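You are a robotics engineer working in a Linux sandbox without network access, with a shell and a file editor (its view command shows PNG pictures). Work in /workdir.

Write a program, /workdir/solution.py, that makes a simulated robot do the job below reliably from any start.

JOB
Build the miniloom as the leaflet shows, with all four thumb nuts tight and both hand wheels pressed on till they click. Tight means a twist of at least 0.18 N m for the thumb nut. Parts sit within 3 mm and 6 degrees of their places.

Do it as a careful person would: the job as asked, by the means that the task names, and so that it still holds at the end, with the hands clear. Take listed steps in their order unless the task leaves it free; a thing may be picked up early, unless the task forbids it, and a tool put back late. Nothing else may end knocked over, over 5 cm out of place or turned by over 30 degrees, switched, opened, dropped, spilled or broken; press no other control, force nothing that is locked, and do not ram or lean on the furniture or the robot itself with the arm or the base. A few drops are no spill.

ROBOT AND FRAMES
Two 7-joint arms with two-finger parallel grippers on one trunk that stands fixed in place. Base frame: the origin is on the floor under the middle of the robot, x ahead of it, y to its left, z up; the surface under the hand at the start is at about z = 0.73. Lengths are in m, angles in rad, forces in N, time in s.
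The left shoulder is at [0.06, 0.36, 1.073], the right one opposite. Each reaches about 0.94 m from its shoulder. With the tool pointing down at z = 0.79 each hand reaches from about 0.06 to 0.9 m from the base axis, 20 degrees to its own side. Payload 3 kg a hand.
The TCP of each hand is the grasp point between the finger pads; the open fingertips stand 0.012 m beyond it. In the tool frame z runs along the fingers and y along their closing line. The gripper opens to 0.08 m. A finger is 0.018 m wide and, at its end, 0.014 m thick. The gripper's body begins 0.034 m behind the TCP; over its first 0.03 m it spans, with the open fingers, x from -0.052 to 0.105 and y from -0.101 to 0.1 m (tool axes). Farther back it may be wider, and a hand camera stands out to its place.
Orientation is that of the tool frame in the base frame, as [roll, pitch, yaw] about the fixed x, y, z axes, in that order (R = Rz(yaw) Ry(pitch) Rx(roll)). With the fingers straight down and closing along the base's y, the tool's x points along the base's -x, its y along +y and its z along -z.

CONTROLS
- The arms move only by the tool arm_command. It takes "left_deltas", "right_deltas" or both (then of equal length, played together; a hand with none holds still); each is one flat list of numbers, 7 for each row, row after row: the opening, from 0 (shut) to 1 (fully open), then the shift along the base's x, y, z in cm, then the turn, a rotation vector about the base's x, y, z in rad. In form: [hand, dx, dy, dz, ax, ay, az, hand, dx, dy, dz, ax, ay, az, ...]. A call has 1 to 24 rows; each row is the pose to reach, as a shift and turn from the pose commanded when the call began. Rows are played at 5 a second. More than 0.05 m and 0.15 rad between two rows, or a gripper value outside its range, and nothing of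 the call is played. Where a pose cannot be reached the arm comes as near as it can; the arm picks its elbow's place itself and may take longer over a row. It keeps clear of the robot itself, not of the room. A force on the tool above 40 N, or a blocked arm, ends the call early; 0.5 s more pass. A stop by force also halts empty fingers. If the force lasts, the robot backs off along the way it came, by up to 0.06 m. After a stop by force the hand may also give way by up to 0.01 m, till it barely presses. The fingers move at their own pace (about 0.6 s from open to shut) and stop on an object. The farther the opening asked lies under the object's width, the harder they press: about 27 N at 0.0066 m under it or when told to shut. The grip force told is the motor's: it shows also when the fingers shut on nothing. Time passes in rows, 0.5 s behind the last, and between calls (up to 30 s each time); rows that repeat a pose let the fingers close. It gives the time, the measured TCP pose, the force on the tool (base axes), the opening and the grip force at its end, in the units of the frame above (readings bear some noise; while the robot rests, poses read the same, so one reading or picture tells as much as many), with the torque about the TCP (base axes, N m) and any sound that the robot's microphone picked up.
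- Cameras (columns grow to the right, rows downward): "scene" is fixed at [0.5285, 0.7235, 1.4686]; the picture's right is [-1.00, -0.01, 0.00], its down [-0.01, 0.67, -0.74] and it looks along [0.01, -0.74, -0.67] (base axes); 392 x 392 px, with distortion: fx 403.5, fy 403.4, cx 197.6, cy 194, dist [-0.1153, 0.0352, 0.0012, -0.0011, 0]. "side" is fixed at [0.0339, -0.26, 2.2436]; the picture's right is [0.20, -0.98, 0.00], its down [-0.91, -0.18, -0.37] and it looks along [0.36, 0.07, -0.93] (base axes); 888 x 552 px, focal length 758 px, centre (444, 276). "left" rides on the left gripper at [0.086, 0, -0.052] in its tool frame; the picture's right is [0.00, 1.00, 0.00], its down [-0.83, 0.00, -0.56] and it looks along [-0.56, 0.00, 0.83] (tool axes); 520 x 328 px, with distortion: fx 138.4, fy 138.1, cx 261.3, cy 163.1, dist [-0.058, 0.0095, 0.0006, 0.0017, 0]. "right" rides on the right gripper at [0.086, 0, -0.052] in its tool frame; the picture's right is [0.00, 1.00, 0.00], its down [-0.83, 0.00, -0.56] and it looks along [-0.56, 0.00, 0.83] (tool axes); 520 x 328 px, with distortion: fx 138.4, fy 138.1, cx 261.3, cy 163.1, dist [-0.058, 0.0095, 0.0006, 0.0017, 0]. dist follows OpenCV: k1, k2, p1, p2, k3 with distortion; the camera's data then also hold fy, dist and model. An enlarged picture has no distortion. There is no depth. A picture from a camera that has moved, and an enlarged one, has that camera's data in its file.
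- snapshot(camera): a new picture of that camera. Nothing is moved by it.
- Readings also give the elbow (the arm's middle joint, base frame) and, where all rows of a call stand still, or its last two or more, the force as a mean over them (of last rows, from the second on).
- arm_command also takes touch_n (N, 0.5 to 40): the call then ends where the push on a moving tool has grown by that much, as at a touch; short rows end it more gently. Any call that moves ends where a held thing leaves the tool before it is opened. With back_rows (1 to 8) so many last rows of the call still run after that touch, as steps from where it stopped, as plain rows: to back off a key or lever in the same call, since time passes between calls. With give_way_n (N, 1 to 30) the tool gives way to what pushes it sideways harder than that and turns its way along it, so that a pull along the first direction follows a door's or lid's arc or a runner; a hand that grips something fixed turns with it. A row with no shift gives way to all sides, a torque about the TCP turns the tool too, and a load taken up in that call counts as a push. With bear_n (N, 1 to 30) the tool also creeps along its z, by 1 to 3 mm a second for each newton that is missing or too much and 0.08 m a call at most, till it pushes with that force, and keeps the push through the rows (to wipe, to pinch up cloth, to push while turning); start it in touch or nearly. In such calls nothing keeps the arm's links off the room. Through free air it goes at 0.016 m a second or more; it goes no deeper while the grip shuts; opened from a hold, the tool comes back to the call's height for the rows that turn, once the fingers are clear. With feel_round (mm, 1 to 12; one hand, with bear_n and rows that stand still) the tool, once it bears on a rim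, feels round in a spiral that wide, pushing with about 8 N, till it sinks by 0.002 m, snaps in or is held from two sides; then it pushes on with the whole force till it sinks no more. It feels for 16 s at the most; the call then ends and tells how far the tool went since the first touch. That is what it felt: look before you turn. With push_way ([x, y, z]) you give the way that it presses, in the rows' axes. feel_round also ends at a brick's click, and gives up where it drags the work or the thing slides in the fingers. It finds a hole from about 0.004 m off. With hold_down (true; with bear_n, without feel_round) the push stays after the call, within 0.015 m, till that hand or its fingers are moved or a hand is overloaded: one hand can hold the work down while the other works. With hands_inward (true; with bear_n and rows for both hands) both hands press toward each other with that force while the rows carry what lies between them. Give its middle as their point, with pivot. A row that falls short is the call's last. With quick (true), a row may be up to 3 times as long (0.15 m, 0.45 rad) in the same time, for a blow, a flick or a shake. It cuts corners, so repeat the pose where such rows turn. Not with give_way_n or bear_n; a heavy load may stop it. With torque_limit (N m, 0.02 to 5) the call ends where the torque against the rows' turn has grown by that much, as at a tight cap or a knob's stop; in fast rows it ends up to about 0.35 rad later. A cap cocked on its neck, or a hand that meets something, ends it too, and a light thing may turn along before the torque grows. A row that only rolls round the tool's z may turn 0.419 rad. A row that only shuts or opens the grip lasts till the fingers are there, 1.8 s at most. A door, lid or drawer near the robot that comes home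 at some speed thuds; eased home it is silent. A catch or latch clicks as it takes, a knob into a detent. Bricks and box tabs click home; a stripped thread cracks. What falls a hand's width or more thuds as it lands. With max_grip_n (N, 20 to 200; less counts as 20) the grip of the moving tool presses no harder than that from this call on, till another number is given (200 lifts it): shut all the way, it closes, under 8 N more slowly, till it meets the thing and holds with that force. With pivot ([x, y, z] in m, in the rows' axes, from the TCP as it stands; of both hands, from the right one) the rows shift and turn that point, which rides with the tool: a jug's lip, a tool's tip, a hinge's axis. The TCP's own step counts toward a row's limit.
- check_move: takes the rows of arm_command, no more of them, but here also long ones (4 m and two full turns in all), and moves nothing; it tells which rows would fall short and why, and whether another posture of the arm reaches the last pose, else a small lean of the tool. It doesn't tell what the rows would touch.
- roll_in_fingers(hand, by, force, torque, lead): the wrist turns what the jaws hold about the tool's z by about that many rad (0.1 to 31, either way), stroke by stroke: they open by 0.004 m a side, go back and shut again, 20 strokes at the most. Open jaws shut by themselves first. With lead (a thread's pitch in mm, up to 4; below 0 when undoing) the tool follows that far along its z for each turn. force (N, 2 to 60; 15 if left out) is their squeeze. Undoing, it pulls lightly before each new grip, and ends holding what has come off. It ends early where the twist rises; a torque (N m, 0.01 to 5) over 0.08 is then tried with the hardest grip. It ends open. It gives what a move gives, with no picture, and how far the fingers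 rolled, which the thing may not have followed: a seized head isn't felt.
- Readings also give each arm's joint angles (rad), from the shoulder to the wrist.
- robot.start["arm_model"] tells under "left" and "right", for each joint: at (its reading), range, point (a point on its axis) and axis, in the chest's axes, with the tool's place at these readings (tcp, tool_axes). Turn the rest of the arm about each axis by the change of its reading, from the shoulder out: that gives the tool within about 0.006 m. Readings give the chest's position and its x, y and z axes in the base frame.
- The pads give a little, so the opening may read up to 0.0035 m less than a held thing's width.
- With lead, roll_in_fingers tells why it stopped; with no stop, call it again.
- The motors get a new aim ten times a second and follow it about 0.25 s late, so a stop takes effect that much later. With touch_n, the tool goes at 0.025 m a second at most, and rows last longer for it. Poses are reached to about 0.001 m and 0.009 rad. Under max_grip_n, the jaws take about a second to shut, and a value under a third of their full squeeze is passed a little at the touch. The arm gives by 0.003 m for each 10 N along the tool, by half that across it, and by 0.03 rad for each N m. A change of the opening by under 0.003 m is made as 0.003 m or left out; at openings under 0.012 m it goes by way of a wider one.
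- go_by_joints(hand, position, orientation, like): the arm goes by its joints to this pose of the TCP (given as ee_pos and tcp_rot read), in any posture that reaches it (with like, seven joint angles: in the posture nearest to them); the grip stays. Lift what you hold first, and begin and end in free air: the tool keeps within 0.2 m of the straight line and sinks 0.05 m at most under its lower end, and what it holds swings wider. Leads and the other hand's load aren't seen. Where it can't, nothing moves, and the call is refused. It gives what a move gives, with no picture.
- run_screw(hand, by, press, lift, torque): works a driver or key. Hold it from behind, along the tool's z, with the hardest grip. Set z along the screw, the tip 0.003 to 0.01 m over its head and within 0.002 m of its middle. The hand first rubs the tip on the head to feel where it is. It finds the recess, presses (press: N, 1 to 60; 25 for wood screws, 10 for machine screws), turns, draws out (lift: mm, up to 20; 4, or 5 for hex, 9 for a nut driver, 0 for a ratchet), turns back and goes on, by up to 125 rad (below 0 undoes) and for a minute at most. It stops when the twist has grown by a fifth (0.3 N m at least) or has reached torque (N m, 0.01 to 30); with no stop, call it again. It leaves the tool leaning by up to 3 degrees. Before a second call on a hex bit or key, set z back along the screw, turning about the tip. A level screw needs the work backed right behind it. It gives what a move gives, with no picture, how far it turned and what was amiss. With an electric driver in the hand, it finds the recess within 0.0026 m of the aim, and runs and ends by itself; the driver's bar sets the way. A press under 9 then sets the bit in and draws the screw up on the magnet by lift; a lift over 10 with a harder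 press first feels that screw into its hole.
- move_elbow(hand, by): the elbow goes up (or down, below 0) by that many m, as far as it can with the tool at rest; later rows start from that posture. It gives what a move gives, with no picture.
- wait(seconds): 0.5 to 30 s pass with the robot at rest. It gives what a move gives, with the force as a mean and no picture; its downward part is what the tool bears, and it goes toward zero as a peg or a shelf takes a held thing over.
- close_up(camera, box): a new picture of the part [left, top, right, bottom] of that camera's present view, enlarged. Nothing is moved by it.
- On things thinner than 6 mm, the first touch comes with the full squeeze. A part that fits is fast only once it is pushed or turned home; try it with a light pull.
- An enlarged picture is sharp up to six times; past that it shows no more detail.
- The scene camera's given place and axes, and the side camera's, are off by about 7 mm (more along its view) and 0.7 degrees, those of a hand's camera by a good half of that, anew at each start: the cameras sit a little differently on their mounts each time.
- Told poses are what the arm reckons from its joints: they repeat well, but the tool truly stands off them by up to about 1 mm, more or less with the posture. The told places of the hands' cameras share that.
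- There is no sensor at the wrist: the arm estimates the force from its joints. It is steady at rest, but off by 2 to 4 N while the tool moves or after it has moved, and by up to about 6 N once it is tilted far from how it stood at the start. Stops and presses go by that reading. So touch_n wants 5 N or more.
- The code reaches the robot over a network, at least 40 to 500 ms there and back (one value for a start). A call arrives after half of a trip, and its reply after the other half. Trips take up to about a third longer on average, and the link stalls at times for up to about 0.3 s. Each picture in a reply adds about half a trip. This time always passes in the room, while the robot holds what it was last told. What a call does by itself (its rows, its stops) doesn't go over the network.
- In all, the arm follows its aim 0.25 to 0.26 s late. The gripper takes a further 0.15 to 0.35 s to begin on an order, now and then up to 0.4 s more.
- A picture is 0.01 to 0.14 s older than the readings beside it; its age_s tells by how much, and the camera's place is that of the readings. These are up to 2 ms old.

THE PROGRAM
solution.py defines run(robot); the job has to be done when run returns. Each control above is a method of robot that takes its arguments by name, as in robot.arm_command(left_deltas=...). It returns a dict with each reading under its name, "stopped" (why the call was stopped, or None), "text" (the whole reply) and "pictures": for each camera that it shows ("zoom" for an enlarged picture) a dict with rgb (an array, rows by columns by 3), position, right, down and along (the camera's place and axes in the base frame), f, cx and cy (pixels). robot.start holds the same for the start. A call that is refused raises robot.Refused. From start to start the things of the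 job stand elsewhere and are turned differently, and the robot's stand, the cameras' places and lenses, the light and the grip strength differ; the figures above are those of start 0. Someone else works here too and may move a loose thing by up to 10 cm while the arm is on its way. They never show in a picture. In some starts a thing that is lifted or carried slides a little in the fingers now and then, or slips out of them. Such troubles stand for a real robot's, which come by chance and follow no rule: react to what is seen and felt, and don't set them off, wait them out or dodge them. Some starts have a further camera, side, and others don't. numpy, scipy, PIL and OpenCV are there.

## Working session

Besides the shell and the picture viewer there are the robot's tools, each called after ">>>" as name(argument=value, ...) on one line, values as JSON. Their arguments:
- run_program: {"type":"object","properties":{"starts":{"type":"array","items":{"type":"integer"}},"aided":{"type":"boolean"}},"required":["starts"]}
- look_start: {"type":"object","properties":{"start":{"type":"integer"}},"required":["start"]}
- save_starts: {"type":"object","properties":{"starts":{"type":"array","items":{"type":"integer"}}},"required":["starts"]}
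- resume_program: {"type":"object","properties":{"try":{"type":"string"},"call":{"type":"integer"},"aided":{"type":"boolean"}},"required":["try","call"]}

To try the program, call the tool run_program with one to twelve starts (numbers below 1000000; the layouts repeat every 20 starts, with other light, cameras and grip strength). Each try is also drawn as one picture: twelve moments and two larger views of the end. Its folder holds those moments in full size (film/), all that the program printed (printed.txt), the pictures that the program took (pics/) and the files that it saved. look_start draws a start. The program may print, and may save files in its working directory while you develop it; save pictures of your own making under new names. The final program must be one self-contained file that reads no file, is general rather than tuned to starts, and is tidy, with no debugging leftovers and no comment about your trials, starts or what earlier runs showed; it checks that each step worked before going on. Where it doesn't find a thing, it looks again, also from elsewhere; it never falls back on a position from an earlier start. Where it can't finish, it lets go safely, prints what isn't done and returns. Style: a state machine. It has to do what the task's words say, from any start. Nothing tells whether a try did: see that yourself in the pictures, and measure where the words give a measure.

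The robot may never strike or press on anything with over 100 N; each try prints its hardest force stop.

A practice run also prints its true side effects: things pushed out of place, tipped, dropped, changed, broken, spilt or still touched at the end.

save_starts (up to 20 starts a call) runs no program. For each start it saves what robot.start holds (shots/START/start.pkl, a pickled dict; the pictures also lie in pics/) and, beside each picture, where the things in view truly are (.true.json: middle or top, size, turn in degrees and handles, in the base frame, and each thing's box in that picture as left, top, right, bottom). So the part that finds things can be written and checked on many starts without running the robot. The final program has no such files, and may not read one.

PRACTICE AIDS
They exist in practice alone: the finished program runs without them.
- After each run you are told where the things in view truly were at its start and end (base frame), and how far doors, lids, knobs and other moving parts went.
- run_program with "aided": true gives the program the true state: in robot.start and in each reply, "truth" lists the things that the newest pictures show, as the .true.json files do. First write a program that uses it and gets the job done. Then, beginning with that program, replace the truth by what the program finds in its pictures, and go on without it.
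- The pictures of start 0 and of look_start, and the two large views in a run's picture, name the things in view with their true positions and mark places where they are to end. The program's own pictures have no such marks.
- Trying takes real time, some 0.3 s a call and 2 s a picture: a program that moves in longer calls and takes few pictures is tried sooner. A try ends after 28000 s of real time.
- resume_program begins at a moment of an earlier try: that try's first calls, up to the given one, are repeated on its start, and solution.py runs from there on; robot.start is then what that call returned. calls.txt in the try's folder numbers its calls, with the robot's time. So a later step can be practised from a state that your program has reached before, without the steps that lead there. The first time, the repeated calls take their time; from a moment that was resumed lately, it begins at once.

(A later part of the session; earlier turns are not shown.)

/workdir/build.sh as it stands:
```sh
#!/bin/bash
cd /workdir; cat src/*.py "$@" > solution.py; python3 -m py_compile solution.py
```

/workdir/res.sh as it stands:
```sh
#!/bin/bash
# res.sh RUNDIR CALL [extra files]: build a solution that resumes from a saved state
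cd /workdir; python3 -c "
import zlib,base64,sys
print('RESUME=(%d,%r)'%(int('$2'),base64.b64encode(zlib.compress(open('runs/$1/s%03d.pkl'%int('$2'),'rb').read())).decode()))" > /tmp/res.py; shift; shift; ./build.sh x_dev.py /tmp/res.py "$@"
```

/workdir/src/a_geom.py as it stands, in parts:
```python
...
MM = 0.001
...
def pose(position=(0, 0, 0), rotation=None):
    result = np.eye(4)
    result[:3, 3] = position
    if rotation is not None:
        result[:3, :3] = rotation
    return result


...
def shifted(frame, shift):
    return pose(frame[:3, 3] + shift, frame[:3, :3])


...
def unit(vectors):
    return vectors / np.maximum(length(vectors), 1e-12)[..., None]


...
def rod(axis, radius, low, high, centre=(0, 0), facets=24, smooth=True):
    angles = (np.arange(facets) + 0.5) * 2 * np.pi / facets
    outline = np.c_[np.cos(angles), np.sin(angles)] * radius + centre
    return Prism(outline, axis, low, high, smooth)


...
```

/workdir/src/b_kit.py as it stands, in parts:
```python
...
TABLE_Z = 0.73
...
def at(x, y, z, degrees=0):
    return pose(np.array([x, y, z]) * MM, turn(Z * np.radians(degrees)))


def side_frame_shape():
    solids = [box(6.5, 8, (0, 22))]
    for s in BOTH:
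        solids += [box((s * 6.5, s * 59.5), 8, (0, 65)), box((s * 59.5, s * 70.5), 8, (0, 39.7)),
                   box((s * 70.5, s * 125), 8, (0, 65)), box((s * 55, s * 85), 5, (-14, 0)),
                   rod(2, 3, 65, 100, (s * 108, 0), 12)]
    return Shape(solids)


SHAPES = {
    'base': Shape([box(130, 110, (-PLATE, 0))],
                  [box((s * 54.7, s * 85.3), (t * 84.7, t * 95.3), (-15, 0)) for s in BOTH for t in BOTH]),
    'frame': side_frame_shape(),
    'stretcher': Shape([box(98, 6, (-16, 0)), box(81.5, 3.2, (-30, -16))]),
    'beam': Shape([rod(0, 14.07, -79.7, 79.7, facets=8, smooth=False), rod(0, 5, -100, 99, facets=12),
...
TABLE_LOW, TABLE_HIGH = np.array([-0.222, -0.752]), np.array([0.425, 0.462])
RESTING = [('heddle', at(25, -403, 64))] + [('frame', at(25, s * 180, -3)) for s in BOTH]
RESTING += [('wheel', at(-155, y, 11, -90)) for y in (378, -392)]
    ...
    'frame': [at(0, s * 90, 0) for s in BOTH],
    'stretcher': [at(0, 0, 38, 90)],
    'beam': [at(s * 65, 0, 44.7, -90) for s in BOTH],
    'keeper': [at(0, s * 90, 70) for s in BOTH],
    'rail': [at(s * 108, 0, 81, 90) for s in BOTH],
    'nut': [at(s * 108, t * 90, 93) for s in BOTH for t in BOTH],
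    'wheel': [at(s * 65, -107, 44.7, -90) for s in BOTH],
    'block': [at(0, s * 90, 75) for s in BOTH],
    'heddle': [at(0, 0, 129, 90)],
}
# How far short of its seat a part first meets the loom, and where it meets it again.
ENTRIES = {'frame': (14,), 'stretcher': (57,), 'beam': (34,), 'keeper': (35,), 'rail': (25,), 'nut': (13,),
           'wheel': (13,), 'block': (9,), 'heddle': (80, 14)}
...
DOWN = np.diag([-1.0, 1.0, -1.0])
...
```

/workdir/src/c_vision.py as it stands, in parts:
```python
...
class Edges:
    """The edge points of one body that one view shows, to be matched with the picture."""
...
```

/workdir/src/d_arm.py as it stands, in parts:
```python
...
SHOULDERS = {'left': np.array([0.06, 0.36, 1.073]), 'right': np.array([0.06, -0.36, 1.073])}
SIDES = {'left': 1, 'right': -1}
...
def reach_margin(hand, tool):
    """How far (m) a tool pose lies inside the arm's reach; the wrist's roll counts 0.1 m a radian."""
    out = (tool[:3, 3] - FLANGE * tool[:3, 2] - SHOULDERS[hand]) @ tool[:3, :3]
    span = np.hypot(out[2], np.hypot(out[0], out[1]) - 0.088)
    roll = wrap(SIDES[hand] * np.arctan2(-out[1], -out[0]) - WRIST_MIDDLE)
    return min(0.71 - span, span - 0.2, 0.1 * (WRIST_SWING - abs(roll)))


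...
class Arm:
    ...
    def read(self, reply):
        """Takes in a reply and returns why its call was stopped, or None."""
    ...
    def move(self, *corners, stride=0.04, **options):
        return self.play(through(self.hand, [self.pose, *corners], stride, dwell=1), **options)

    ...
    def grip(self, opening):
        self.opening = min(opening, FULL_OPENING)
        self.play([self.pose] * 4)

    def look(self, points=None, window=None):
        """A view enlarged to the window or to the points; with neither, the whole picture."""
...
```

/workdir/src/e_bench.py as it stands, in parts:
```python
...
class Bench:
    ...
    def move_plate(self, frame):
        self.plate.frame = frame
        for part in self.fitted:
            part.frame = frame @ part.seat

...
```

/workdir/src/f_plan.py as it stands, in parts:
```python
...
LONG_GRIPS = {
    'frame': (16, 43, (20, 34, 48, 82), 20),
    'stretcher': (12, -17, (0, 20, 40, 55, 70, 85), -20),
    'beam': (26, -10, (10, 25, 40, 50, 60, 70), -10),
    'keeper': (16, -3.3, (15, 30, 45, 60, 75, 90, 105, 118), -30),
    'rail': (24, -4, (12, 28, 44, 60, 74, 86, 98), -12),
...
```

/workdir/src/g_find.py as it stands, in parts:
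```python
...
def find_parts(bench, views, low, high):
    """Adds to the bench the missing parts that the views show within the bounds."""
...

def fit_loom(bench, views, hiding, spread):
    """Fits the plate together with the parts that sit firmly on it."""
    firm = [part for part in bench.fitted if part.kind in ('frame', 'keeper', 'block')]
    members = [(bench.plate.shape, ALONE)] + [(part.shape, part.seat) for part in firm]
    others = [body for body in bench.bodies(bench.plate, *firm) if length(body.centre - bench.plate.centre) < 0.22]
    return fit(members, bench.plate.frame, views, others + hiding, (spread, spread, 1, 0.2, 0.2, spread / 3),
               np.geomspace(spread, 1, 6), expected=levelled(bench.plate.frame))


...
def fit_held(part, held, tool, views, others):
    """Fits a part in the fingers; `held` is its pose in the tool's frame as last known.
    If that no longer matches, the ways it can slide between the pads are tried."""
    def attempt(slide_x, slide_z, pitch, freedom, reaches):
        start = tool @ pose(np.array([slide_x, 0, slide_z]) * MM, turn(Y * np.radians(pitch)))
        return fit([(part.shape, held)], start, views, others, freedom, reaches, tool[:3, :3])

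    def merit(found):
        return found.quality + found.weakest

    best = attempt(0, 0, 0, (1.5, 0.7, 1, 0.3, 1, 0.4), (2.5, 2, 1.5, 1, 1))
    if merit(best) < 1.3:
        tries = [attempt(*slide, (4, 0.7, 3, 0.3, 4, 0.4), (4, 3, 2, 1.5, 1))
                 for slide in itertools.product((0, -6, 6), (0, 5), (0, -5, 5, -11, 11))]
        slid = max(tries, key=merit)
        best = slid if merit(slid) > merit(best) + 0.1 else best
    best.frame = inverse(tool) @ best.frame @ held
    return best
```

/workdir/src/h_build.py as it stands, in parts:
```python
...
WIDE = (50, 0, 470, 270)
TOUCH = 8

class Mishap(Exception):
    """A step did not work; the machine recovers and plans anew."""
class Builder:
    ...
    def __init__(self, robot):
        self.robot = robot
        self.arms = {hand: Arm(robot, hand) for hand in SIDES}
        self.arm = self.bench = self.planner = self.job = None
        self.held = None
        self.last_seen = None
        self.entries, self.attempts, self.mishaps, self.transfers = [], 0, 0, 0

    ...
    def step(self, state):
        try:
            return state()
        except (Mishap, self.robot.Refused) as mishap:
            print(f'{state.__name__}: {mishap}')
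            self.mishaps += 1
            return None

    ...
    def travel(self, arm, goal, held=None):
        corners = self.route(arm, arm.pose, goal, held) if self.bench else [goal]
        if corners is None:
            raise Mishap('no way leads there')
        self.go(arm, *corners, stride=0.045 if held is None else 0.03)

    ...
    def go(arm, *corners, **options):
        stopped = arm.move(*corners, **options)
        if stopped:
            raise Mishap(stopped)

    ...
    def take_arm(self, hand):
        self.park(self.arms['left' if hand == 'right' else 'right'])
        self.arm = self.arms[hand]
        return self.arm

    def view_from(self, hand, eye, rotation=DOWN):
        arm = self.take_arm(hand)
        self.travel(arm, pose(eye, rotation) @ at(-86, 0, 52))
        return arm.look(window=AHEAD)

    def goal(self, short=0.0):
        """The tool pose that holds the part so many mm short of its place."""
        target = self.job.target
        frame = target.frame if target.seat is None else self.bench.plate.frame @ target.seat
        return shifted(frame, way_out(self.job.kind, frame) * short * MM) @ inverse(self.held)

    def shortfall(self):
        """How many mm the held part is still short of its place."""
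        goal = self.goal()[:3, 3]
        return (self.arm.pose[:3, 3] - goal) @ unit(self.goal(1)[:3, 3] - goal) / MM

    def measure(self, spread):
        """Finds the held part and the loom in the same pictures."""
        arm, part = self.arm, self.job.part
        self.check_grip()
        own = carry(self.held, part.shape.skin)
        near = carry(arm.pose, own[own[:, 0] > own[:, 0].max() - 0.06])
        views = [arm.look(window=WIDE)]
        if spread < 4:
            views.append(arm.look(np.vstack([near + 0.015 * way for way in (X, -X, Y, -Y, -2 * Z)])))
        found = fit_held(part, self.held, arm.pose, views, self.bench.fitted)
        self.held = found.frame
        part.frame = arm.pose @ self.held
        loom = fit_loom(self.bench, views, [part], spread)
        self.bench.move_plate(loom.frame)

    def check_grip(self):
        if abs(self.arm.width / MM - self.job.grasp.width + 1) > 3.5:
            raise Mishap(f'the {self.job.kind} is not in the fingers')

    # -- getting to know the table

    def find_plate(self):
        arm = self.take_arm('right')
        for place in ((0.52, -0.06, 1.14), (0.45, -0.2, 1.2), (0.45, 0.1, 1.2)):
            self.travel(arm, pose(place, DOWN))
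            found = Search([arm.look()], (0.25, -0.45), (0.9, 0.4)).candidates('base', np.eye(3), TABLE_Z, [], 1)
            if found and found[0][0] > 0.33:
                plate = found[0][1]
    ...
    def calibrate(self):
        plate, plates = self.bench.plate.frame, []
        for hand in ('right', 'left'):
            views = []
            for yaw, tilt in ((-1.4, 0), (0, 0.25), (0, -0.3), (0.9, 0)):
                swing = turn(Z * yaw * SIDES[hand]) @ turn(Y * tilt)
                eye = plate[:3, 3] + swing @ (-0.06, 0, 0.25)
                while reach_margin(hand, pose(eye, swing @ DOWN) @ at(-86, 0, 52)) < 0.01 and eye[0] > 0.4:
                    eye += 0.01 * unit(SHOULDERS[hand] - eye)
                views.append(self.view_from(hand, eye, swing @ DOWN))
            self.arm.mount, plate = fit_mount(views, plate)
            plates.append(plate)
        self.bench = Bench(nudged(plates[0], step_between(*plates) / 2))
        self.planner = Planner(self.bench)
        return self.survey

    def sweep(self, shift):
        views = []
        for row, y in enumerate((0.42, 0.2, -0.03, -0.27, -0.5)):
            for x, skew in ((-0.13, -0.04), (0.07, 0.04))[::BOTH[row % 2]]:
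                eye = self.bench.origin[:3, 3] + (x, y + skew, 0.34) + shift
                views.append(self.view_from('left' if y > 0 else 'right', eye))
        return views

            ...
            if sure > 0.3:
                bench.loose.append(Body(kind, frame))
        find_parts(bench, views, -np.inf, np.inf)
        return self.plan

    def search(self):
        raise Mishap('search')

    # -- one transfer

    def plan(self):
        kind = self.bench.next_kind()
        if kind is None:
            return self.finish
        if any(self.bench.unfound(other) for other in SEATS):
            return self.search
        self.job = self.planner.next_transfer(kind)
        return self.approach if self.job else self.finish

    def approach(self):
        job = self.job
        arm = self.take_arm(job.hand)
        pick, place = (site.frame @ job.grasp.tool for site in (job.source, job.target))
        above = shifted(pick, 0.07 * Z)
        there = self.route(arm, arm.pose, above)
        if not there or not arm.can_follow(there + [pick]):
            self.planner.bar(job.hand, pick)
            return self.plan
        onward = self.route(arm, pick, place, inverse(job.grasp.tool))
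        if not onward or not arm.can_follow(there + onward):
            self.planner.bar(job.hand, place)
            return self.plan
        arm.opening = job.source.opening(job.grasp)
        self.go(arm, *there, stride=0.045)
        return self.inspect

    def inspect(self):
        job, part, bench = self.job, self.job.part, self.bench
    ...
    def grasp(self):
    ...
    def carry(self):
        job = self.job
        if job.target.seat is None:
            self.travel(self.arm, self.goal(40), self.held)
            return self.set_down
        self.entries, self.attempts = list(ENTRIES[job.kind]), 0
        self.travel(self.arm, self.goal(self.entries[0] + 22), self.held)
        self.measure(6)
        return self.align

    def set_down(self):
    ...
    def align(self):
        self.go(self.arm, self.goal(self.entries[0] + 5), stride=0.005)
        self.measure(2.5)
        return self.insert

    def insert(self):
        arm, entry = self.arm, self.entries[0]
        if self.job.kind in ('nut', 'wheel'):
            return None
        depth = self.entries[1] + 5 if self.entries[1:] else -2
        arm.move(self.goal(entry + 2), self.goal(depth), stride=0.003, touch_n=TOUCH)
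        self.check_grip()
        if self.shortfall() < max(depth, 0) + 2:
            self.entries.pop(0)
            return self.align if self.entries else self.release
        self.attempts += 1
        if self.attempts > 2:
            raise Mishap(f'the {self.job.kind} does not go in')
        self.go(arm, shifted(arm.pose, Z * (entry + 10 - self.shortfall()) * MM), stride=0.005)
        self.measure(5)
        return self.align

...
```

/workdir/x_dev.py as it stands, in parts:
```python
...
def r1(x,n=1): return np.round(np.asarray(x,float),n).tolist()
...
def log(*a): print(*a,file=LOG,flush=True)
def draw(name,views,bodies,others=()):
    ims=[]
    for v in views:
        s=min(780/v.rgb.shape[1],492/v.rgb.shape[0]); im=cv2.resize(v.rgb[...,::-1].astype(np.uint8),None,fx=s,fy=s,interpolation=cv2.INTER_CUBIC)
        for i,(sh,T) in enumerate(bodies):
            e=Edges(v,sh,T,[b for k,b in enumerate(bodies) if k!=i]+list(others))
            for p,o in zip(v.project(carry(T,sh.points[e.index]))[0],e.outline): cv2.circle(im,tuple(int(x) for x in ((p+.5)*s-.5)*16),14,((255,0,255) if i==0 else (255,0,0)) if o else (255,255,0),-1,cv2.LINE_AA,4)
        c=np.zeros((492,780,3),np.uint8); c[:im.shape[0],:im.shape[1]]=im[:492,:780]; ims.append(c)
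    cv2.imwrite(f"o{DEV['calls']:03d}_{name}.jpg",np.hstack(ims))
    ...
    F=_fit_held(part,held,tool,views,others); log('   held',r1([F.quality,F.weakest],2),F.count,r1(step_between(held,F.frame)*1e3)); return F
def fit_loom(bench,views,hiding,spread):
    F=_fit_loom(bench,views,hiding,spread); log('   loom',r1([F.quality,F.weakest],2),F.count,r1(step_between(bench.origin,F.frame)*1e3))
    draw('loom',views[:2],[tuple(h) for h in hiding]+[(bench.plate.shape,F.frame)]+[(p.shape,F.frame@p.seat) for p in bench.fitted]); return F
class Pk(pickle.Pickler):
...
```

```bash
cd /workdir && cat > ed.py <<'E'
def ed(p,*pairs):
    p='/workdir/'+p; s=open(p).read()
    for a,b in zip(pairs[::2],pairs[1::2]):
        assert s.count(a)>=1,('missing',a)
        s=s.replace(a,b)
    open(p,'w').write(s)
def sub(p,start,end,new):
    p='/workdir/'+p; s=open(p).read(); i=s.index(start); j=s.index(end,i+1) if end else len(s)
    open(p,'w').write(s[:i]+new+s[j:])
E
python3 - <<'E'
from ed import *
ed('src/b_kit.py','(0, 22))]','(0, 24))]','(0, 65)','(0, 66)','(0, 39.7)','(0, 40.7)','(-14, 0))','(-13, 0))','rod(2, 3, 65, 100','rod(2, 3, 66, 101',
 'at(0, 0, 38, 90)','at(0, 0, 40, 90)','44.7','45.7','s * 90, 70)','s * 90, 71)','0, 81, 90','0, 82, 90','t * 90, 93','t * 90, 94','s * 90, 75)','s * 90, 76)','0, 129, 90','0, 130, 90',"'frame': (14,), 'stretcher': (57,)","'frame': (13,), 'stretcher': (56,)",'s * 180, -3)','s * 180, -3.5)')
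ed('src/f_plan.py',"(16, 43,","(16, 44,")
sub('src/h_build.py','    def measure(self','    def check_grip','''    def measure(self, spread):
        """Finds the held part in a new picture, and the loom in all those taken since it was last touched."""
        arm, part = self.arm, self.job.part
        self.check_grip()
        part.frame = arm.pose @ self.held
        if self.views and part.kind not in LONG_GRIPS:
            view = arm.look(np.vstack([part.corners + 0.02 * way for way in (X, -X, Y, -Y, -2 * Z)]))
        else:
            view = arm.look(window=ALONG if self.views else WIDE)
        found = fit_held(part, self.held, arm.pose, [view], self.bench.fitted)
        self.held = found.frame
        view.blockers.append((part.shape, arm.pose @ self.held))
        self.views.append(view)
        loom = fit_loom(self.bench, self.views, spread)
        self.bench.move_plate(loom.frame)

''')
ed('src/h_build.py','TOUCH = 8','ALONG = (130, 0, 390, 260)\nTOUCH = 8','self.entries, self.attempts, self.mishaps, self.transfers = [], 0, 0, 0','self.views = []\n        self.entries, self.attempts, self.mishaps, self.transfers = [], 0, 0, 0',
'''        self.travel(self.arm, self.goal(self.entries[0] + 22), self.held)
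        self.measure(6)
        return self.align
''','''        return self.sight

    def sight(self):
        """Hovers beside the seat, so that the part does not hide it."""
        hover = self.goal(self.entries[0] + 22)
        side = hover[:3, 1] * np.sign(hover[:3, 1] @ (self.bench.plate.centre - hover[:3, 3]))
        self.travel(self.arm, shifted(hover, side * {'frame': 0.04, 'keeper': 0.025, 'rail': 0.03}.get(self.job.kind, 0)),
                    self.held)
        self.views = []
        self.measure(6)
        return self.align
''','''        self.go(self.arm, self.goal(self.entries[0] + 5), stride=0.005)
''','''        self.go(self.arm, self.goal(self.entries[0] + 15), self.goal(self.entries[0] + 5), stride=0.005)
''','max(depth, 0) + 2:','max(depth, 0) + 3:','''        self.measure(5)
        return self.align''','''        self.views = []
        self.measure(5)
        return self.align''')
ed('src/g_find.py','def fit_loom(bench, views, hiding, spread)','def fit_loom(bench, views, spread)','others + hiding','others')
ed('x_dev.py','views,hiding,spread','views,spread',"draw('loom',views[:2],[tuple(h) for h in hiding]+","draw('loom',views[-2:],","        for i,(sh,T) in enumerate(bodies):\n            e=Edges(v,sh,T,[b for k,b in enumerate(bodies) if k!=i]+list(others))","        bl=v.blockers; v.blockers=bl[:2]; bs=bl[2:]+bodies\n        for i,(sh,T) in enumerate(bs):\n            e=Edges(v,sh,T,[b for k,b in enumerate(bs) if k!=i]+list(others))","        c=np.zeros((492","        v.blockers=bl; c=np.zeros((492")
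E
cat > /tmp/e.py <<'E'
def STOP(B,n):
    if n=='release' and B.job.target.seat is not None:
        s=B.shortfall(); B.arm.move(shifted(B.arm.pose,-Z*.007),stride=.002); log('   PUSH',r1([s,B.shortfall()]),r1(B.arm.force)); B.arm.move(shifted(B.arm.pose,Z*.007))
E
./build.sh x_dev.py /tmp/e.py
```

```text
(no output)
```

>>> run_program(starts=[9])

```text
start 9: the program crashed; ended at 108 s after 53 calls; force stops 0; side effects: sl frame1 is still touched; picture: runs/011_start9/film.png
truly, at the start (base frame, m): side frame middle [0.58, 0.095, 0.79], turned -90.0 degrees; keeper strip middle [0.591, 0.15, 0.735], turned -82.0 degrees; cross rail middle [0.544, 0.211, 0.736], turned -4.0 degrees; loom beam middle [0.636, 0.265, 0.743], turned -92.0 degrees; heddle block middle [0.389, 0.04, 0.76], turned -160.0 degrees; side frame middle [0.58, -0.265, 0.79], turned -90.0 degrees; keeper strip middle [0.641, -0.329, 0.735], turned -90.0 degrees; cross rail middle [0.604, -0.372, 0.736], turned 0.0 degrees; loom beam middle [0.475, -0.412, 0.743], turned -90.0 degrees; heddle block middle [0.433, -0.34, 0.76], turned -63.0 degrees; stretcher middle [0.58, 0.318, 0.747], turned 0.0 degrees; small heddle middle [0.58, -0.488, 0.773], turned 0.0 degrees; thumb nut middle [0.402, 0.151, 0.736], turned -167.0 degrees; thumb nut middle [0.36, 0.201, 0.736], turned -36.0 degrees; hand wheel middle [0.4, 0.29, 0.761], turned 90.0 degrees; thumb nut middle [0.454, -0.569, 0.736], turned 46.0 degrees
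truly, at the end (base frame, m): side frame middle [0.58, 0.095, 0.79], turned -90.0 degrees; keeper strip middle [0.591, 0.15, 0.735], turned -82.0 degrees; cross rail middle [0.544, 0.211, 0.736], turned -4.0 degrees; loom beam middle [0.636, 0.265, 0.743], turned -92.0 degrees; heddle block middle [0.389, 0.04, 0.76], turned -160.0 degrees; side frame middle [0.555, -0.136, 0.828], turned -90.0 degrees; keeper strip middle [0.641, -0.329, 0.735], turned -90.0 degrees; cross rail middle [0.604, -0.372, 0.736], turned 0.0 degrees; loom beam middle [0.475, -0.412, 0.743], turned -90.0 degrees; heddle block middle [0.433, -0.34, 0.76], turned -63.0 degrees; stretcher middle [0.58, 0.318, 0.747], turned 0.0 degrees; small heddle middle [0.58, -0.488, 0.773], turned 0.0 degrees; thumb nut middle [0.402, 0.151, 0.736], turned -167.0 degrees; thumb nut middle [0.36, 0.201, 0.736], turned -36.0 degrees; hand wheel middle [0.4, 0.29, 0.761], turned 90.0 degrees; thumb nut middle [0.454, -0.569, 0.736], turned 46.0 degrees
Traceback (most recent call last):
  File "solution.py", line 1513, in run
    if RESUME is None: return Builder(robot).run()
                              ~~~~~~~~~~~~~~~~~~^^
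  File "solution.py", line 1175, in run
    state = self.step(state)
  File "solution.py", line 1498, in dstep
    with open(f"s{DEV['calls']:03d}.pkl",'wb') as f: Pk(f).dump((B,n))
                                                     ~~~~~~~~~~^^^^^^^
  File "solution.py", line 1488, in persistent_id
    if isinstance(o,Shape): return ('shape',next(k for k,v in SHAPES.items() if v is o))
                                            ~~~~^^^^^^^^^^^^^^^^^^^^^^^^^^^^^^^^^^^^^^^
StopIteration
```

```bash
cd /workdir/runs/011_start9 && grep -vE ' (plan|grasp|lift|carry|inspect|check|sight|align) ' log.txt | cut -c1-150 | tail -n +5
```

```text
42 t79 r65 approach == right frame mid 20 pitch 0 cost 0.6 from [24.0, -179.0, -3.0] to [-0.0, -90.0, 0.0] 
   locate frame 0.88 [1.2, 0.3, 0.1, -0.0, -0.0, 1.2]
   held [0.97, 0.9] 159 [-0.3, -0.3, 0.4, -0.2, -5.3, -0.4]
   loom [0.99, 0.9] 376 [0.0, 0.7, 0.1, 0.3, -0.4, 1.7]
```

```bash
cd /workdir && python3 - <<'E'
from ed import *
ed('x_dev.py',"if isinstance(o,Shape): return","if isinstance(o,Shape) and o in SHAPES.values(): return")
E
cat > lg.sh <<'E'
#!/bin/bash
# lg.sh RUN [from] [to]: condensed log
cd /workdir/runs/$1* ; awk -v a=${2:-0} -v b=${3:-9999} '/^[0-9]/{c=$1} c>=a&&c<=b' log.txt | grep -vE '^[0-9]+ t[0-9]+ r[0-9]+ (plan|grasp|lift|carry|inspect|check|sight|align) ' | sed -E 's/-?0\.0([],])/0\1/g; s/\.0([],])/\1/g; s/, / /g; s/the force on the tool changed by as much.*/touch/' | cut -c1-${W:-170}
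E
chmod +x lg.sh; ./res.sh 011_start9 51 /tmp/e.py
```

```text
(no output)
```

>>> resume_program(try="011_start9", call=51)

```text
start 9: the program ran to its end; ended at 364 s after 137 calls; force stops 0; side effects: none; picture: runs/012_start9/film.png
truly, at the start (base frame, m): side frame middle [0.58, 0.095, 0.79], turned -90.0 degrees; keeper strip middle [0.591, 0.15, 0.735], turned -82.0 degrees; cross rail middle [0.544, 0.211, 0.736], turned -4.0 degrees; loom beam middle [0.636, 0.265, 0.743], turned -92.0 degrees; heddle block middle [0.389, 0.04, 0.76], turned -160.0 degrees; side frame middle [0.58, -0.265, 0.79], turned -90.0 degrees; keeper strip middle [0.641, -0.329, 0.735], turned -90.0 degrees; cross rail middle [0.604, -0.372, 0.736], turned 0.0 degrees; loom beam middle [0.475, -0.412, 0.743], turned -90.0 degrees; heddle block middle [0.433, -0.34, 0.76], turned -63.0 degrees; stretcher middle [0.58, 0.318, 0.747], turned 0.0 degrees; small heddle middle [0.58, -0.488, 0.773], turned 0.0 degrees; thumb nut middle [0.402, 0.151, 0.736], turned -167.0 degrees; thumb nut middle [0.36, 0.201, 0.736], turned -36.0 degrees; hand wheel middle [0.4, 0.29, 0.761], turned 90.0 degrees; thumb nut middle [0.454, -0.569, 0.736], turned 46.0 degrees
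truly, at the end (base frame, m): side frame middle [0.555, 0.005, 0.794], turned 90.0 degrees; keeper strip middle [0.556, 0.004, 0.821], turned 90.0 degrees; cross rail middle [0.544, 0.211, 0.736], turned -4.0 degrees; loom beam middle [0.49, -0.091, 0.795], turned 0.0 degrees; heddle block middle [0.389, 0.04, 0.76], turned -160.0 degrees; side frame middle [0.555, -0.175, 0.794], turned -90.0 degrees; keeper strip middle [0.632, -0.331, 0.735], turned -90.0 degrees; cross rail middle [0.604, -0.372, 0.736], turned 0.0 degrees; loom beam middle [0.621, -0.092, 0.795], turned 0.0 degrees; heddle block middle [0.433, -0.34, 0.76], turned -63.0 degrees; stretcher middle [0.555, -0.085, 0.775], turned 90.0 degrees; small heddle middle [0.661, -0.488, 0.772], turned 0.0 degrees; thumb nut middle [0.402, 0.151, 0.736], turned -167.0 degrees; thumb nut middle [0.36, 0.201, 0.736], turned -36.0 degrees; hand wheel middle [0.4, 0.29, 0.761], turned 90.0 degrees; thumb nut middle [0.454, -0.569, 0.736], turned 46.0 degrees
sight: stopped in row 4 (right hand): the held thing left the tool; the commanded pose is now the measured one
```

```bash
cd /workdir; ./lg.sh 012
```

```text
   held [0.97 0.91] 156 [-0.3 -0.1 0.2 -0.1 -4.6 0.6]
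   loom [1 0.98] 376 [-0.1 0.7 0.4 0.3 -0.4 2]
   held [0.97 0.91] 137 [-0.3 -0.1 -0.1 -0.1 -2.8 -1]
   loom [1 0.99] 403 [-0.1 0.9 0.2 0.3 -0.9 1.5]
55 t112 r84 insert short 18.2 err [-0.1 0.1 0 -6 5.3 -1.1] F [1.7 -2.4 -1.2] w 16.1
   stop: stopped in row 10 (right hand): touch
56 t115 r88 release short 0.8 err [0.2 -0.1 0 3.1 -1.7 -1.1] F [1.9 -0.5 -0.9] w 16.1
   PUSH [0.8 0.7] [-4.8 -2.7 16.3]
   locate frame 0.96 [-0.3 0 0.2 0 0 -1.8]
61 t121 r97 approach == left frame mid 20 pitch 0 cost 0.6 from [25 180 -3] to [0 91 0] 
   check: left hand would fall short: row 4 5 6 (row 4: joint 2 7 at its end (1 is at the shoulder); short by 0.028 m and 0.663 rad; another posture of the arm reaches th
64 t130 r104 approach == left frame mid 20 pitch 0 cost 0.7 from [25 180 -3] to [0 91 0] 
   locate frame 0.79 [0.5 -0.4 -0.2 0 0 -0.8]
   held [0.97 0.92] 118 [-0.6 0.6 0.9 0.1 -11.2 1.9]
   loom [0.96 0.94] 323 [-0.3 -0.9 0.7 -1.2 -0.6 -3]
   held [0.98 0.96] 120 [-0.4 -0.1 0 -0.2 -1.9 0.4]
   loom [0.91 0.91] 267 [-0.4 -1 0.6 -0.9 -0.8 -2.6]
78 t157 r131 insert short 17.7 err [0.1 -0.1 0 -4.7 4.9 -2.7] F [-0.5 -0.8 -1.3] w 16.1
79 t160 r135 release short 0.1 err [0 0.1 0 -0.8 -2.1 -3.7] F [-0.7 0.4 3.1] w 16.1
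   PUSH [0.1 0] [-6.1 4.7 17.1]
   locate frame 0.91 [0.1 0.3 0.2 0 0 -3.3]
84 t167 r146 approach == left stretcher mid -51 pitch 12 cost 1.9 from [26 403 11] to [0 -1 40] 
   check: left hand would fall short: row 4 5 6 (row 4: joint 2 7 at its end (1 is at the shoulder); short by 0.034 m and 1.658 rad; another posture of the arm reaches th
85 t167 r147 approach == left stretcher mid -51 pitch 12 cost 2.0 from [26 403 11] to [0 -1 40] 
   locate stretcher 0.7 [-1.5 -0.3 0.1 0 0 -0.3]
   held [0.99 0.88] 58 [0.2 0 -0.3 -0.2 3 0.9]
   loom [0.78 0.68] 593 [-0.6 -0.7 0 0.3 -0.2 -5.8]
   held [1 0.87] 49 [-0.1 -0.1 -0.2 -0.1 2.9 -0.1]
   loom [0.78 0.66] 1097 [-0.6 -0.7 0 0.6 -0.3 -6]
97 t188 r169 insert short 60.7 err [-0.1 0.1 0 -3.1 -1.4 -0.1] F [0.5 0.4 -0.6] w 12.0
99 t194 r181 release short -0.2 err [0.4 -0.7 0 4.9 -0.4 -0.9] F [0.1 0.5 3.6] w 12.0
   PUSH [-0.2 -0.3] [-4.9 5.4 17.2]
   locate stretcher 0.95 [0.6 -0.8 0.1 0 0 0.6]
104 t201 r193 approach == left beam mid -10 pitch 0 cost 0.7 from [88 349 -6] to [-66 0 46] 
   locate beam 0.58 [-0.8 0.1 0.1 0 0 0]
   held [0.89 0.65] 124 [-0.6 0.3 0.7 0 7.8 2.5]
   loom [0.98 0.95] 515 [0 -1.2 0 -2.3 0.3 -5.9]
   held [0.91 0.68] 105 [0.1 -0.2 0.4 0 7.9 -1.2]
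   loom [0.98 0.96] 906 [0.1 -1.1 -0.1 -2.2 0.8 -6.4]
117 t223 r216 insert short 39.2 err [0.1 0 0 8 0.8 3.2] F [0.8 -0.4 -0.9] w 25.6
   stop: stopped in row 17 (left hand): touch
118 t228 r226 release short 1.2 err [0.1 -0.5 0 -10 -2.3 -3.7] F [-0.7 -0.8 0.1] w 25.6
   PUSH [1.2 1.1] [-4.7 4.2 13.5]
   locate beam 0.62 [-1.1 -0.9 0.1 0 0 -2]
123 t234 r240 approach == right heddle mid -25 pitch 0 cost 0.6 from [25 -402 65] to [105 -402 65] ASIDE
   locate heddle 1.0 [0.9 -0.3 0 0 0 1.3]
132 t253 r255 slide short 0.1 err [-79.4 -0.5 0 -3.6 1 0.4] F [0 -0.6 1.7] w 7.5
133 t257 r259 release short -0.1 err [1.2 0 0 -3.6 3 0.4] F [0.8 -2.3 1.1] w 7.5
   locate heddle 0.32 [1.3 -0.5 0 0 0 0.2]
136 t260 r263 approach == right beam mid -8 pitch 12 cost 1.4 from [-75 -326 -6] to [65 -2 46] 
   locate beam 0.75 [0.5 -0.5 -0.1 0 0 1.3]
   held [0.84 0.53] 143 [0.5 -0.5 0 0.2 2.1 -1.6]
   loom [0.86 0.81] 451 [-0.1 0.4 0.5 0.5 1.3 -2.4]
   held [0.82 0.51] 131 [-0.1 0.3 0 -0.2 -1.8 1.2]
   loom [0.91 0.88] 746 [-0.2 0.4 0.5 0.2 2.2 -2.2]
149 t282 r286 insert short 39.2 err [0 0.2 0 -0.1 -3.7 1.7] F [1.8 -0.9 -0.5] w 25.6
   stop: stopped in row 17 (right hand): touch
150 t286 r293 release short -0.1 err [0 -0.4 0 0.9 -3.8 1.7] F [1.6 -2 2.9] w 25.6
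   PUSH [-0.1 -0.1] [-4 -5.2 18.2]
   locate beam 0.77 [1.2 -2.3 0.1 0 0 0.2]
155 t292 r304 approach == left keeper mid -30 pitch 0 cost 1.4 from [36 235 -15] to [0 90 71] 
   locate keeper 0.98 [-0.1 0.1 0 0 0 0.1]
   held [0.88 0.65] 165 [-0.4 -0.6 1.1 0.2 17 0.3]
   loom [0.89 0.86] 407 [0 -1 0.1 -0.2 -0.7 -5.6]
   held [0.96 0.95] 153 [0.1 0 0.5 0 13.5 3.8]
   loom [0.83 0.71] 524 [0 -1.5 -0.1 0.2 -0.5 -5.3]
171 t329 r338 insert short 40.9 err [0.3 0.8 0 5.3 16 -2.3] F [1.2 0.6 -1.2] w 15.6
   stop: stopped in row 18 (left hand): touch
172 t334 r352 release short 0.4 err [0.5 0.1 0 3.3 -6 -2.3] F [0.4 -1 -0.9] w 15.6
   PUSH [0.4 0.3] [-4.7 1.9 15.8]
   locate keeper 0.96 [0.2 0.1 0.1 0 0 -2.9]
177 t340 r367 approach == right keeper mid -30 pitch 0 cost 2.2 from [85 -243 -14] to [-1 -91 71] 
   locate keeper 0.99 [0.4 -0.6 -0.1 0 0 1.3]
   stop: stopped in row 4 (right hand): the held thing left the tool; the commanded pose is now the measured one
```

```bash
cd /workdir && python3 - <<'E'
from ed import *
sub('src/h_build.py','    def search(self','    # -- one transfer','''    def search(self):
        """Looks for missing parts: round the place of their loss, then all over, from new places each time."""
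        bench = self.bench
        self.searches += 1
        if self.searches > 4:
            return self.finish
        if self.last_seen is None or self.searches > 1:
            angle = 2.1 * self.searches
            find_parts(bench, self.sweep(np.array([0.04 * np.sin(angle), 0.08 * np.cos(angle), -0.04])), -np.inf, np.inf)
            return self.plan
        centre, views = np.r_[self.last_seen[:2], TABLE_Z], []
        for offset in ((-0.1, -0.07, 0.3), (0, 0, 0.28), (-0.1, 0.07, 0.3)):
            tool = pose(centre + offset, DOWN) @ at(-86, 0, 52)
            hand = max(SIDES, key=lambda hand: min(reach_margin(hand, tool), 0.03) + 0.01 * (hand == self.arm.hand))
            views.append(self.view_from(hand, centre + offset))
        find_parts(bench, views, centre[:2] - 0.3, centre[:2] + 0.3)
        return self.plan

    def recover(self):
        arm = self.arm
        if self.mishaps > 12:
            return None
        if self.held is not None:
            if self.holding():
                return None
            self.bench.loose.remove(self.job.part)
            self.held, self.last_seen = None, arm.pose[:3, 3]
        arm.move(shifted(arm.pose, 0.06 * Z), stride=0.015)
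        arm.grip(0.04)
        return self.plan

''')
sub('src/h_build.py','    def check_grip','    # -- getting','''    def holding(self):
        return abs(self.arm.width / MM - self.job.grasp.width + 1) < 3.5

    def check_grip(self):
        if not self.holding():
            raise Mishap(f'the {self.job.kind} is not in the fingers')

''')
ed('src/h_build.py','''            self.mishaps += 1
            return None''','''            self.mishaps += 1
            return self.recover''','self.last_seen = None\n','self.last_seen, self.searches = None, 0\n',
'''        self.job = self.planner.next''','''        self.last_seen, self.searches = None, 0
        self.job = self.planner.next''',
'''                eye = plate[:3, 3] + swing @ (-0.06, 0, 0.25)
                while reach_margin(hand, pose(eye, swing @ DOWN) @ at(-86, 0, 52)) < 0.01 and eye[0] > 0.4:
                    eye += 0.01 * unit(SHOULDERS[hand] - eye)
                views.append(self.view_from(hand, eye, swing @ DOWN))
''','''                views.append(self.view_from(hand, plate[:3, 3] + swing @ (-0.06, 0, 0.25), swing @ DOWN))
''','''        arm = self.take_arm(hand)
        self.travel(arm, pose(eye, rotation) @ at(-86, 0, 52))
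''','''        """A view from that place, or from as near to it as the arm reaches."""
        arm, tool = self.take_arm(hand), pose(eye, rotation) @ at(-86, 0, 52)
        ease = SHOULDERS[hand] + 0.45 * X - tool[:3, 3]
        choices = [shifted(tool, share * ease) for share in np.linspace(0, 1, 30)]
        self.travel(arm, next((choice for choice in choices if reach_margin(hand, choice) > 0.01), choices[-1]))
''')
E
cat > /tmp/e.py <<'E'
def EXP(B,n):
    B.searches=0; return getattr(B,n)
E
ls runs/012_start9/*.pkl | tail -3; tail -3 runs/012_start9/calls.txt; ./res.sh 012_start9 187 /tmp/e.py
```

```text
runs/012_start9/s183.pkl
runs/012_start9/s186.pkl
runs/012_start9/s187.pkl
186 360.6 s arm_command
187 362.4 s arm_command
188 363.8 s arm_command
```

>>> resume_program(try="012_start9", call=187)

```text
start 9: the program ran to its end; ended at 471 s after 58 calls; force stops 0; side effects: sl nut3 is still touched; picture: runs/013_start9/film.png
truly, at the start (base frame, m): side frame middle [0.58, 0.095, 0.79], turned -90.0 degrees; keeper strip middle [0.591, 0.15, 0.735], turned -82.0 degrees; cross rail middle [0.544, 0.211, 0.736], turned -4.0 degrees; loom beam middle [0.636, 0.265, 0.743], turned -92.0 degrees; heddle block middle [0.389, 0.04, 0.76], turned -160.0 degrees; side frame middle [0.58, -0.265, 0.79], turned -90.0 degrees; keeper strip middle [0.641, -0.329, 0.735], turned -90.0 degrees; cross rail middle [0.604, -0.372, 0.736], turned 0.0 degrees; loom beam middle [0.475, -0.412, 0.743], turned -90.0 degrees; heddle block middle [0.433, -0.34, 0.76], turned -63.0 degrees; stretcher middle [0.58, 0.318, 0.747], turned 0.0 degrees; small heddle middle [0.58, -0.488, 0.773], turned 0.0 degrees; thumb nut middle [0.402, 0.151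, 0.736], turned -167.0 degrees; thumb nut middle [0.36, 0.201, 0.736], turned -36.0 degrees; hand wheel middle [0.4, 0.29, 0.761], turned 90.0 degrees; thumb nut middle [0.454, -0.569, 0.736], turned 46.0 degrees
truly, at the end (base frame, m): side frame middle [0.553, 0.04, 0.758], turned -96.0 degrees; keeper strip middle [0.591, 0.15, 0.735], turned -82.0 degrees; cross rail middle [0.662, -0.082, 0.813], turned -90.0 degrees; loom beam middle [0.636, 0.265, 0.743], turned -92.0 degrees; heddle block middle [0.389, 0.04, 0.76], turned -160.0 degrees; side frame middle [0.555, -0.172, 0.794], turned -90.0 degrees; keeper strip middle [0.556, -0.17, 0.821], turned -90.0 degrees; cross rail middle [0.447, -0.082, 0.813], turned 90.0 degrees; loom beam middle [0.62, -0.089, 0.786], turned 0.0 degrees; heddle block middle [0.433, -0.34, 0.76], turned -63.0 degrees; stretcher middle [0.58, 0.316, 0.747], turned 0.0 degrees; small heddle middle [0.661, -0.488, 0.772], turned 0.0 degrees; thumb nut middle [0.402, 0.151, 0.736], turned -167.0 degrees; thumb nut middle [0.36, 0.201, 0.736], turned -36.0 degrees; hand wheel middle [0.4, 0.29, 0.761], turned 90.0 degrees; thumb nut middle [0.454, -0.569, 0.736], turned 46.0 degrees
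```

```bash
cd /workdir; ./lg.sh 013
```

```text
   held [0.92 0.66] 189 [-0.3 -0.8 -0.8 0.2 4.9 2.4]
   loom [0.5 0.26] 456 [-0.7 0.3 0.1 0 -0.6 0.2]
   held [0.96 0.92] 171 [0.2 0.1 -0.2 0 1.1 0.5]
   loom [0.42 0.27] 600 [-0.7 -0.2 -0.2 -0.3 0.3 2.6]
191 t365 r214 insert short 40.0 err [-0.4 0.7 0 -1.6 0.7 -9.1] F [1.7 1.6 0.3] w 15.6
192 t370 r223 release short 0.3 err [0.6 0.4 0 -1.6 1.7 -0.9] F [0.1 -2.3 3.9] w 15.6
   locate keeper 0.98 [0.3 0.7 0.1 0 0 0.6]
195 t374 r229 approach == right rail mid -12 pitch 0 cost 0.6 from [48 -285 -14] to [-109 0 82] 
   locate rail 0.99 [0.5 -0.6 -0.1 0 0 0.8]
   held [0.96 0.93] 161 [0 -0.2 0.3 0 0.8 0.2]
   loom [0.7 0.38] 456 [0.2 0.3 0.4 -1.1 1.2 2.7]
   held [0.95 0.91] 139 [-0.2 0 0.1 0 -2.2 -0.7]
   loom [0.59 0.31] 648 [0.4 0.3 0.3 -1.6 0.4 3.8]
207 t395 r252 insert short 29.9 err [-0.4 -0.1 0 3 4.2 0.5] F [0.7 0.8 2.1] w 23.6
208 t399 r257 release short -1.0 err [0.3 0.5 0 -8 -2 0.5] F [1.8 -2 3.9] w 23.6
   locate rail 0.24 [-1.1 0.3 0 0 0 15.6]
211 t402 r262 approach == left rail mid -12 pitch 0 cost 0.7 from [-10 296 -14] to [108 1 82] 
   locate rail 0.99 [-0.5 0.2 -0.2 0 0 -0.6]
   held [0.95 0.91] 136 [-0.5 -0.2 0.2 0.1 -2.7 0.3]
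   loom [0.43 0.31] 352 [-0.8 3.6 0.2 -0.6 -0.1 6]
   held [0.98 0.96] 114 [-0.1 0.2 0 0 -2.2 -0.9]
   loom [0.46 0.29] 588 [-1 3.6 0.3 -0.3 -0.1 7.1]
226 t433 r291 insert short 30.1 err [0.2 0.5 0 -4.6 -1.5 -1.3] F [-0.1 0.3 -0.9] w 23.6
227 t437 r300 release short -0.3 err [-0.1 -0.9 0 -4.6 -5.5 -3.4] F [-0.1 0.3 1.2] w 23.6
   locate rail 0.23 [-1.3 1.1 -0.1 0 0 14.7]
230 t441 r307 approach == right nut mid 0 pitch 0 cost 1.1 from [-187 -94 -14] to [-108 -87 94] 
   locate nut 0.72 [0.7 -0.6 -0.1 0 0 -30.3]
   held [0.77 0.73] 55 [-3.2 -0.2 -0.3 0.1 71.2 0]
   loom [0.5 0.45] 510 [0.8 5.1 0.5 -0.6 -0.1 -4.1]
   held [0.74 0.67] 60 [-6.9 0.1 6.8 -0.1 -122.2 -0.1]
   loom [0.54 0.48] 583 [0.5 5.3 0.2 -0.3 -0.3 -2.8]
245 t470 r333 insert short 11.3 err [0 6.2 0 119.4 -0.7 -0.3] F [1.6 -0.1 1.7] w 25.0
```

View /workdir/runs/013_start9/film.png

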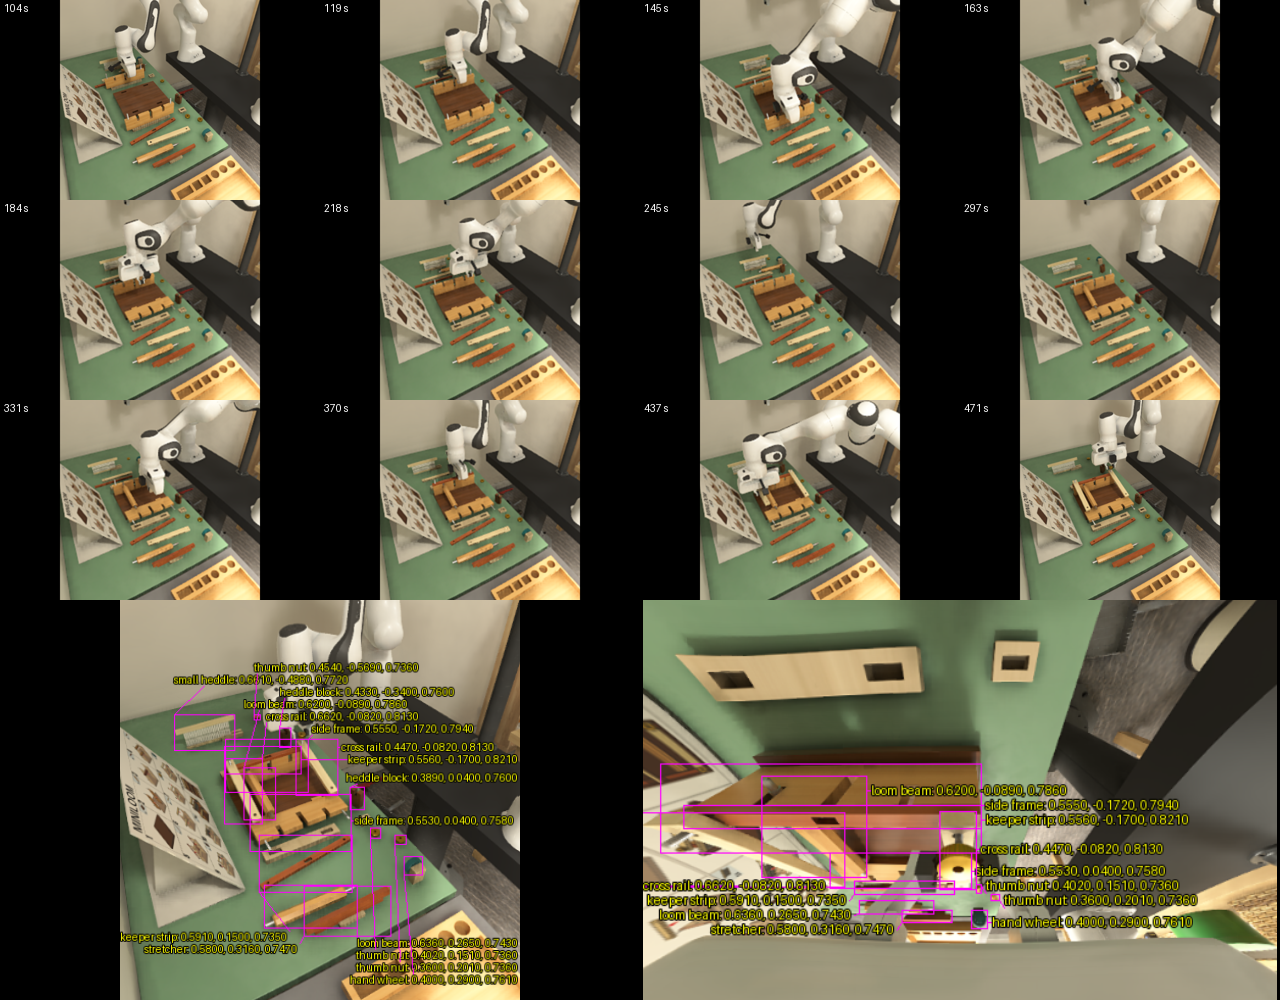

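```bash
cd /workdir; paste <(sed -n '50,84p' runs/012_start9/calls.txt) <(sed -n '50,84p' runs/013_start9/calls.txt) | awk '{print $1,$2,$4,"|",$5,$6,$8}' | tr '\n' ';'; head -3 runs/013_start9/calls.txt
```

```text
50 103.8 arm_command | 50 103.8 arm_command;51 105.6 arm_command | 51 105.6 arm_command;52 108.3 arm_command | 52 108.3 arm_command;53 108.4 close_up | 53 108.4 close_up;54 111.9 arm_command | 54 111.9 arm_command;55 112.0 close_up | 55 112.0 close_up;56 114.9 arm_command | 56 114.9 arm_command;57 116.5 arm_command | 57 116.5 arm_command;58 117.5 arm_command | 58 117.5 arm_command;59 119.3 arm_command | 59 119.3 arm_command;60 121.3 arm_command | 60 121.3 arm_command;61 121.5 close_up | 61 121.5 close_up;62 126.9 arm_command | 62 126.9 arm_command;63 130.1 arm_command | 63 130.1 arm_command;64 130.3 check_move | 64 130.3 check_move;65 130.4 check_move | 65 130.4 check_move;66 130.6 check_move | 66 130.6 check_move;67 136.2 arm_command | 67 136.2 arm_command;68 137.4 arm_command | 68 137.4 arm_command;69 137.5 close_up | 69 137.5 close_up;70 140.6 arm_command | 70 140.6 arm_command;71 142.8 arm_command | 71 142.8 arm_command;72 144.9 arm_command | 72 144.9 arm_command;73 146.7 arm_command | 73 146.7 arm_command;74 151.7 arm_command | 74 151.7 arm_command;75 153.9 arm_command | 75 153.9 arm_command;76 154.1 close_up | 76 154.1 close_up;77 157.4 arm_command | 77 156.0 arm_command;78 157.5 close_up | 78 156.1 close_up;79 160.1 arm_command | 79 158.7 arm_command;80 161.7 arm_command | 80 160.3 arm_command;81 162.7 arm_command | 81 161.3 arm_command;82 164.9 arm_command | 82 163.1 arm_command;83 167.0 arm_command | 83 165.2 arm_command;84 167.1 close_up | 84 165.3 close_up;1 3.6 s arm_command
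2 5.7 s arm_command
3 5.8 s snapshot
```

View /workdir/runs/013_start9/o245_loom.jpg

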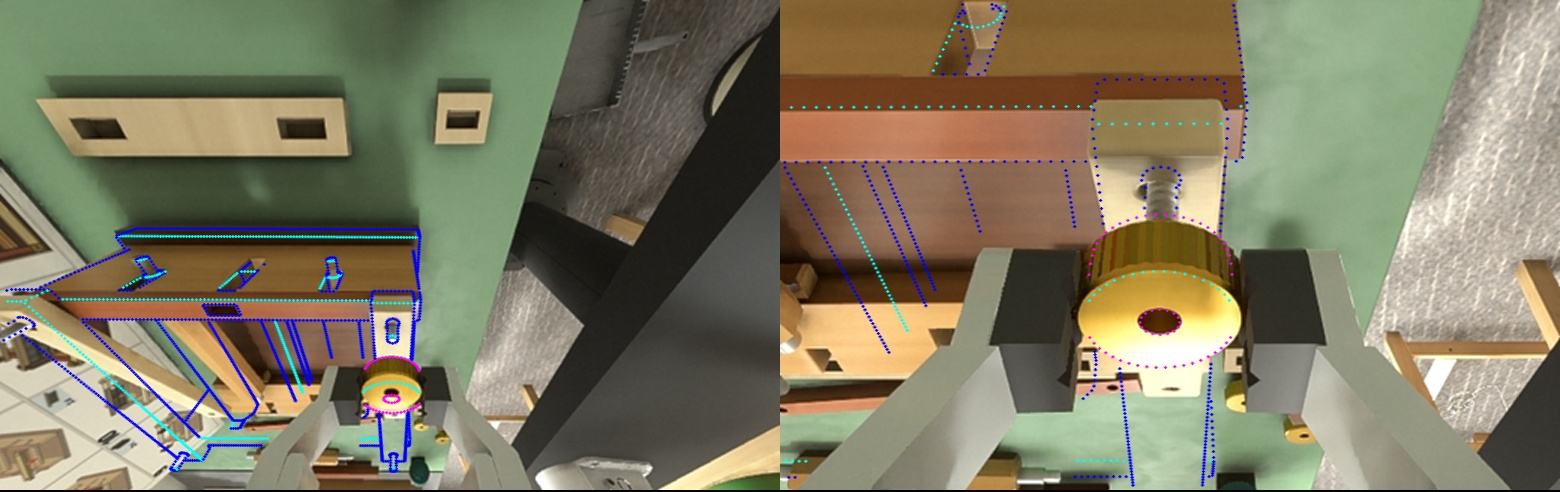

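```bash
cd /workdir; python3 - <<'E'
from ed import *
ed('src/g_find.py',"if merit(best) < 1.3:","if merit(best) < (1.2 if part.kind in LONG_GRIPS else 0.0):")
E
./build.sh x_dev.py
```

```text
(no output)
```

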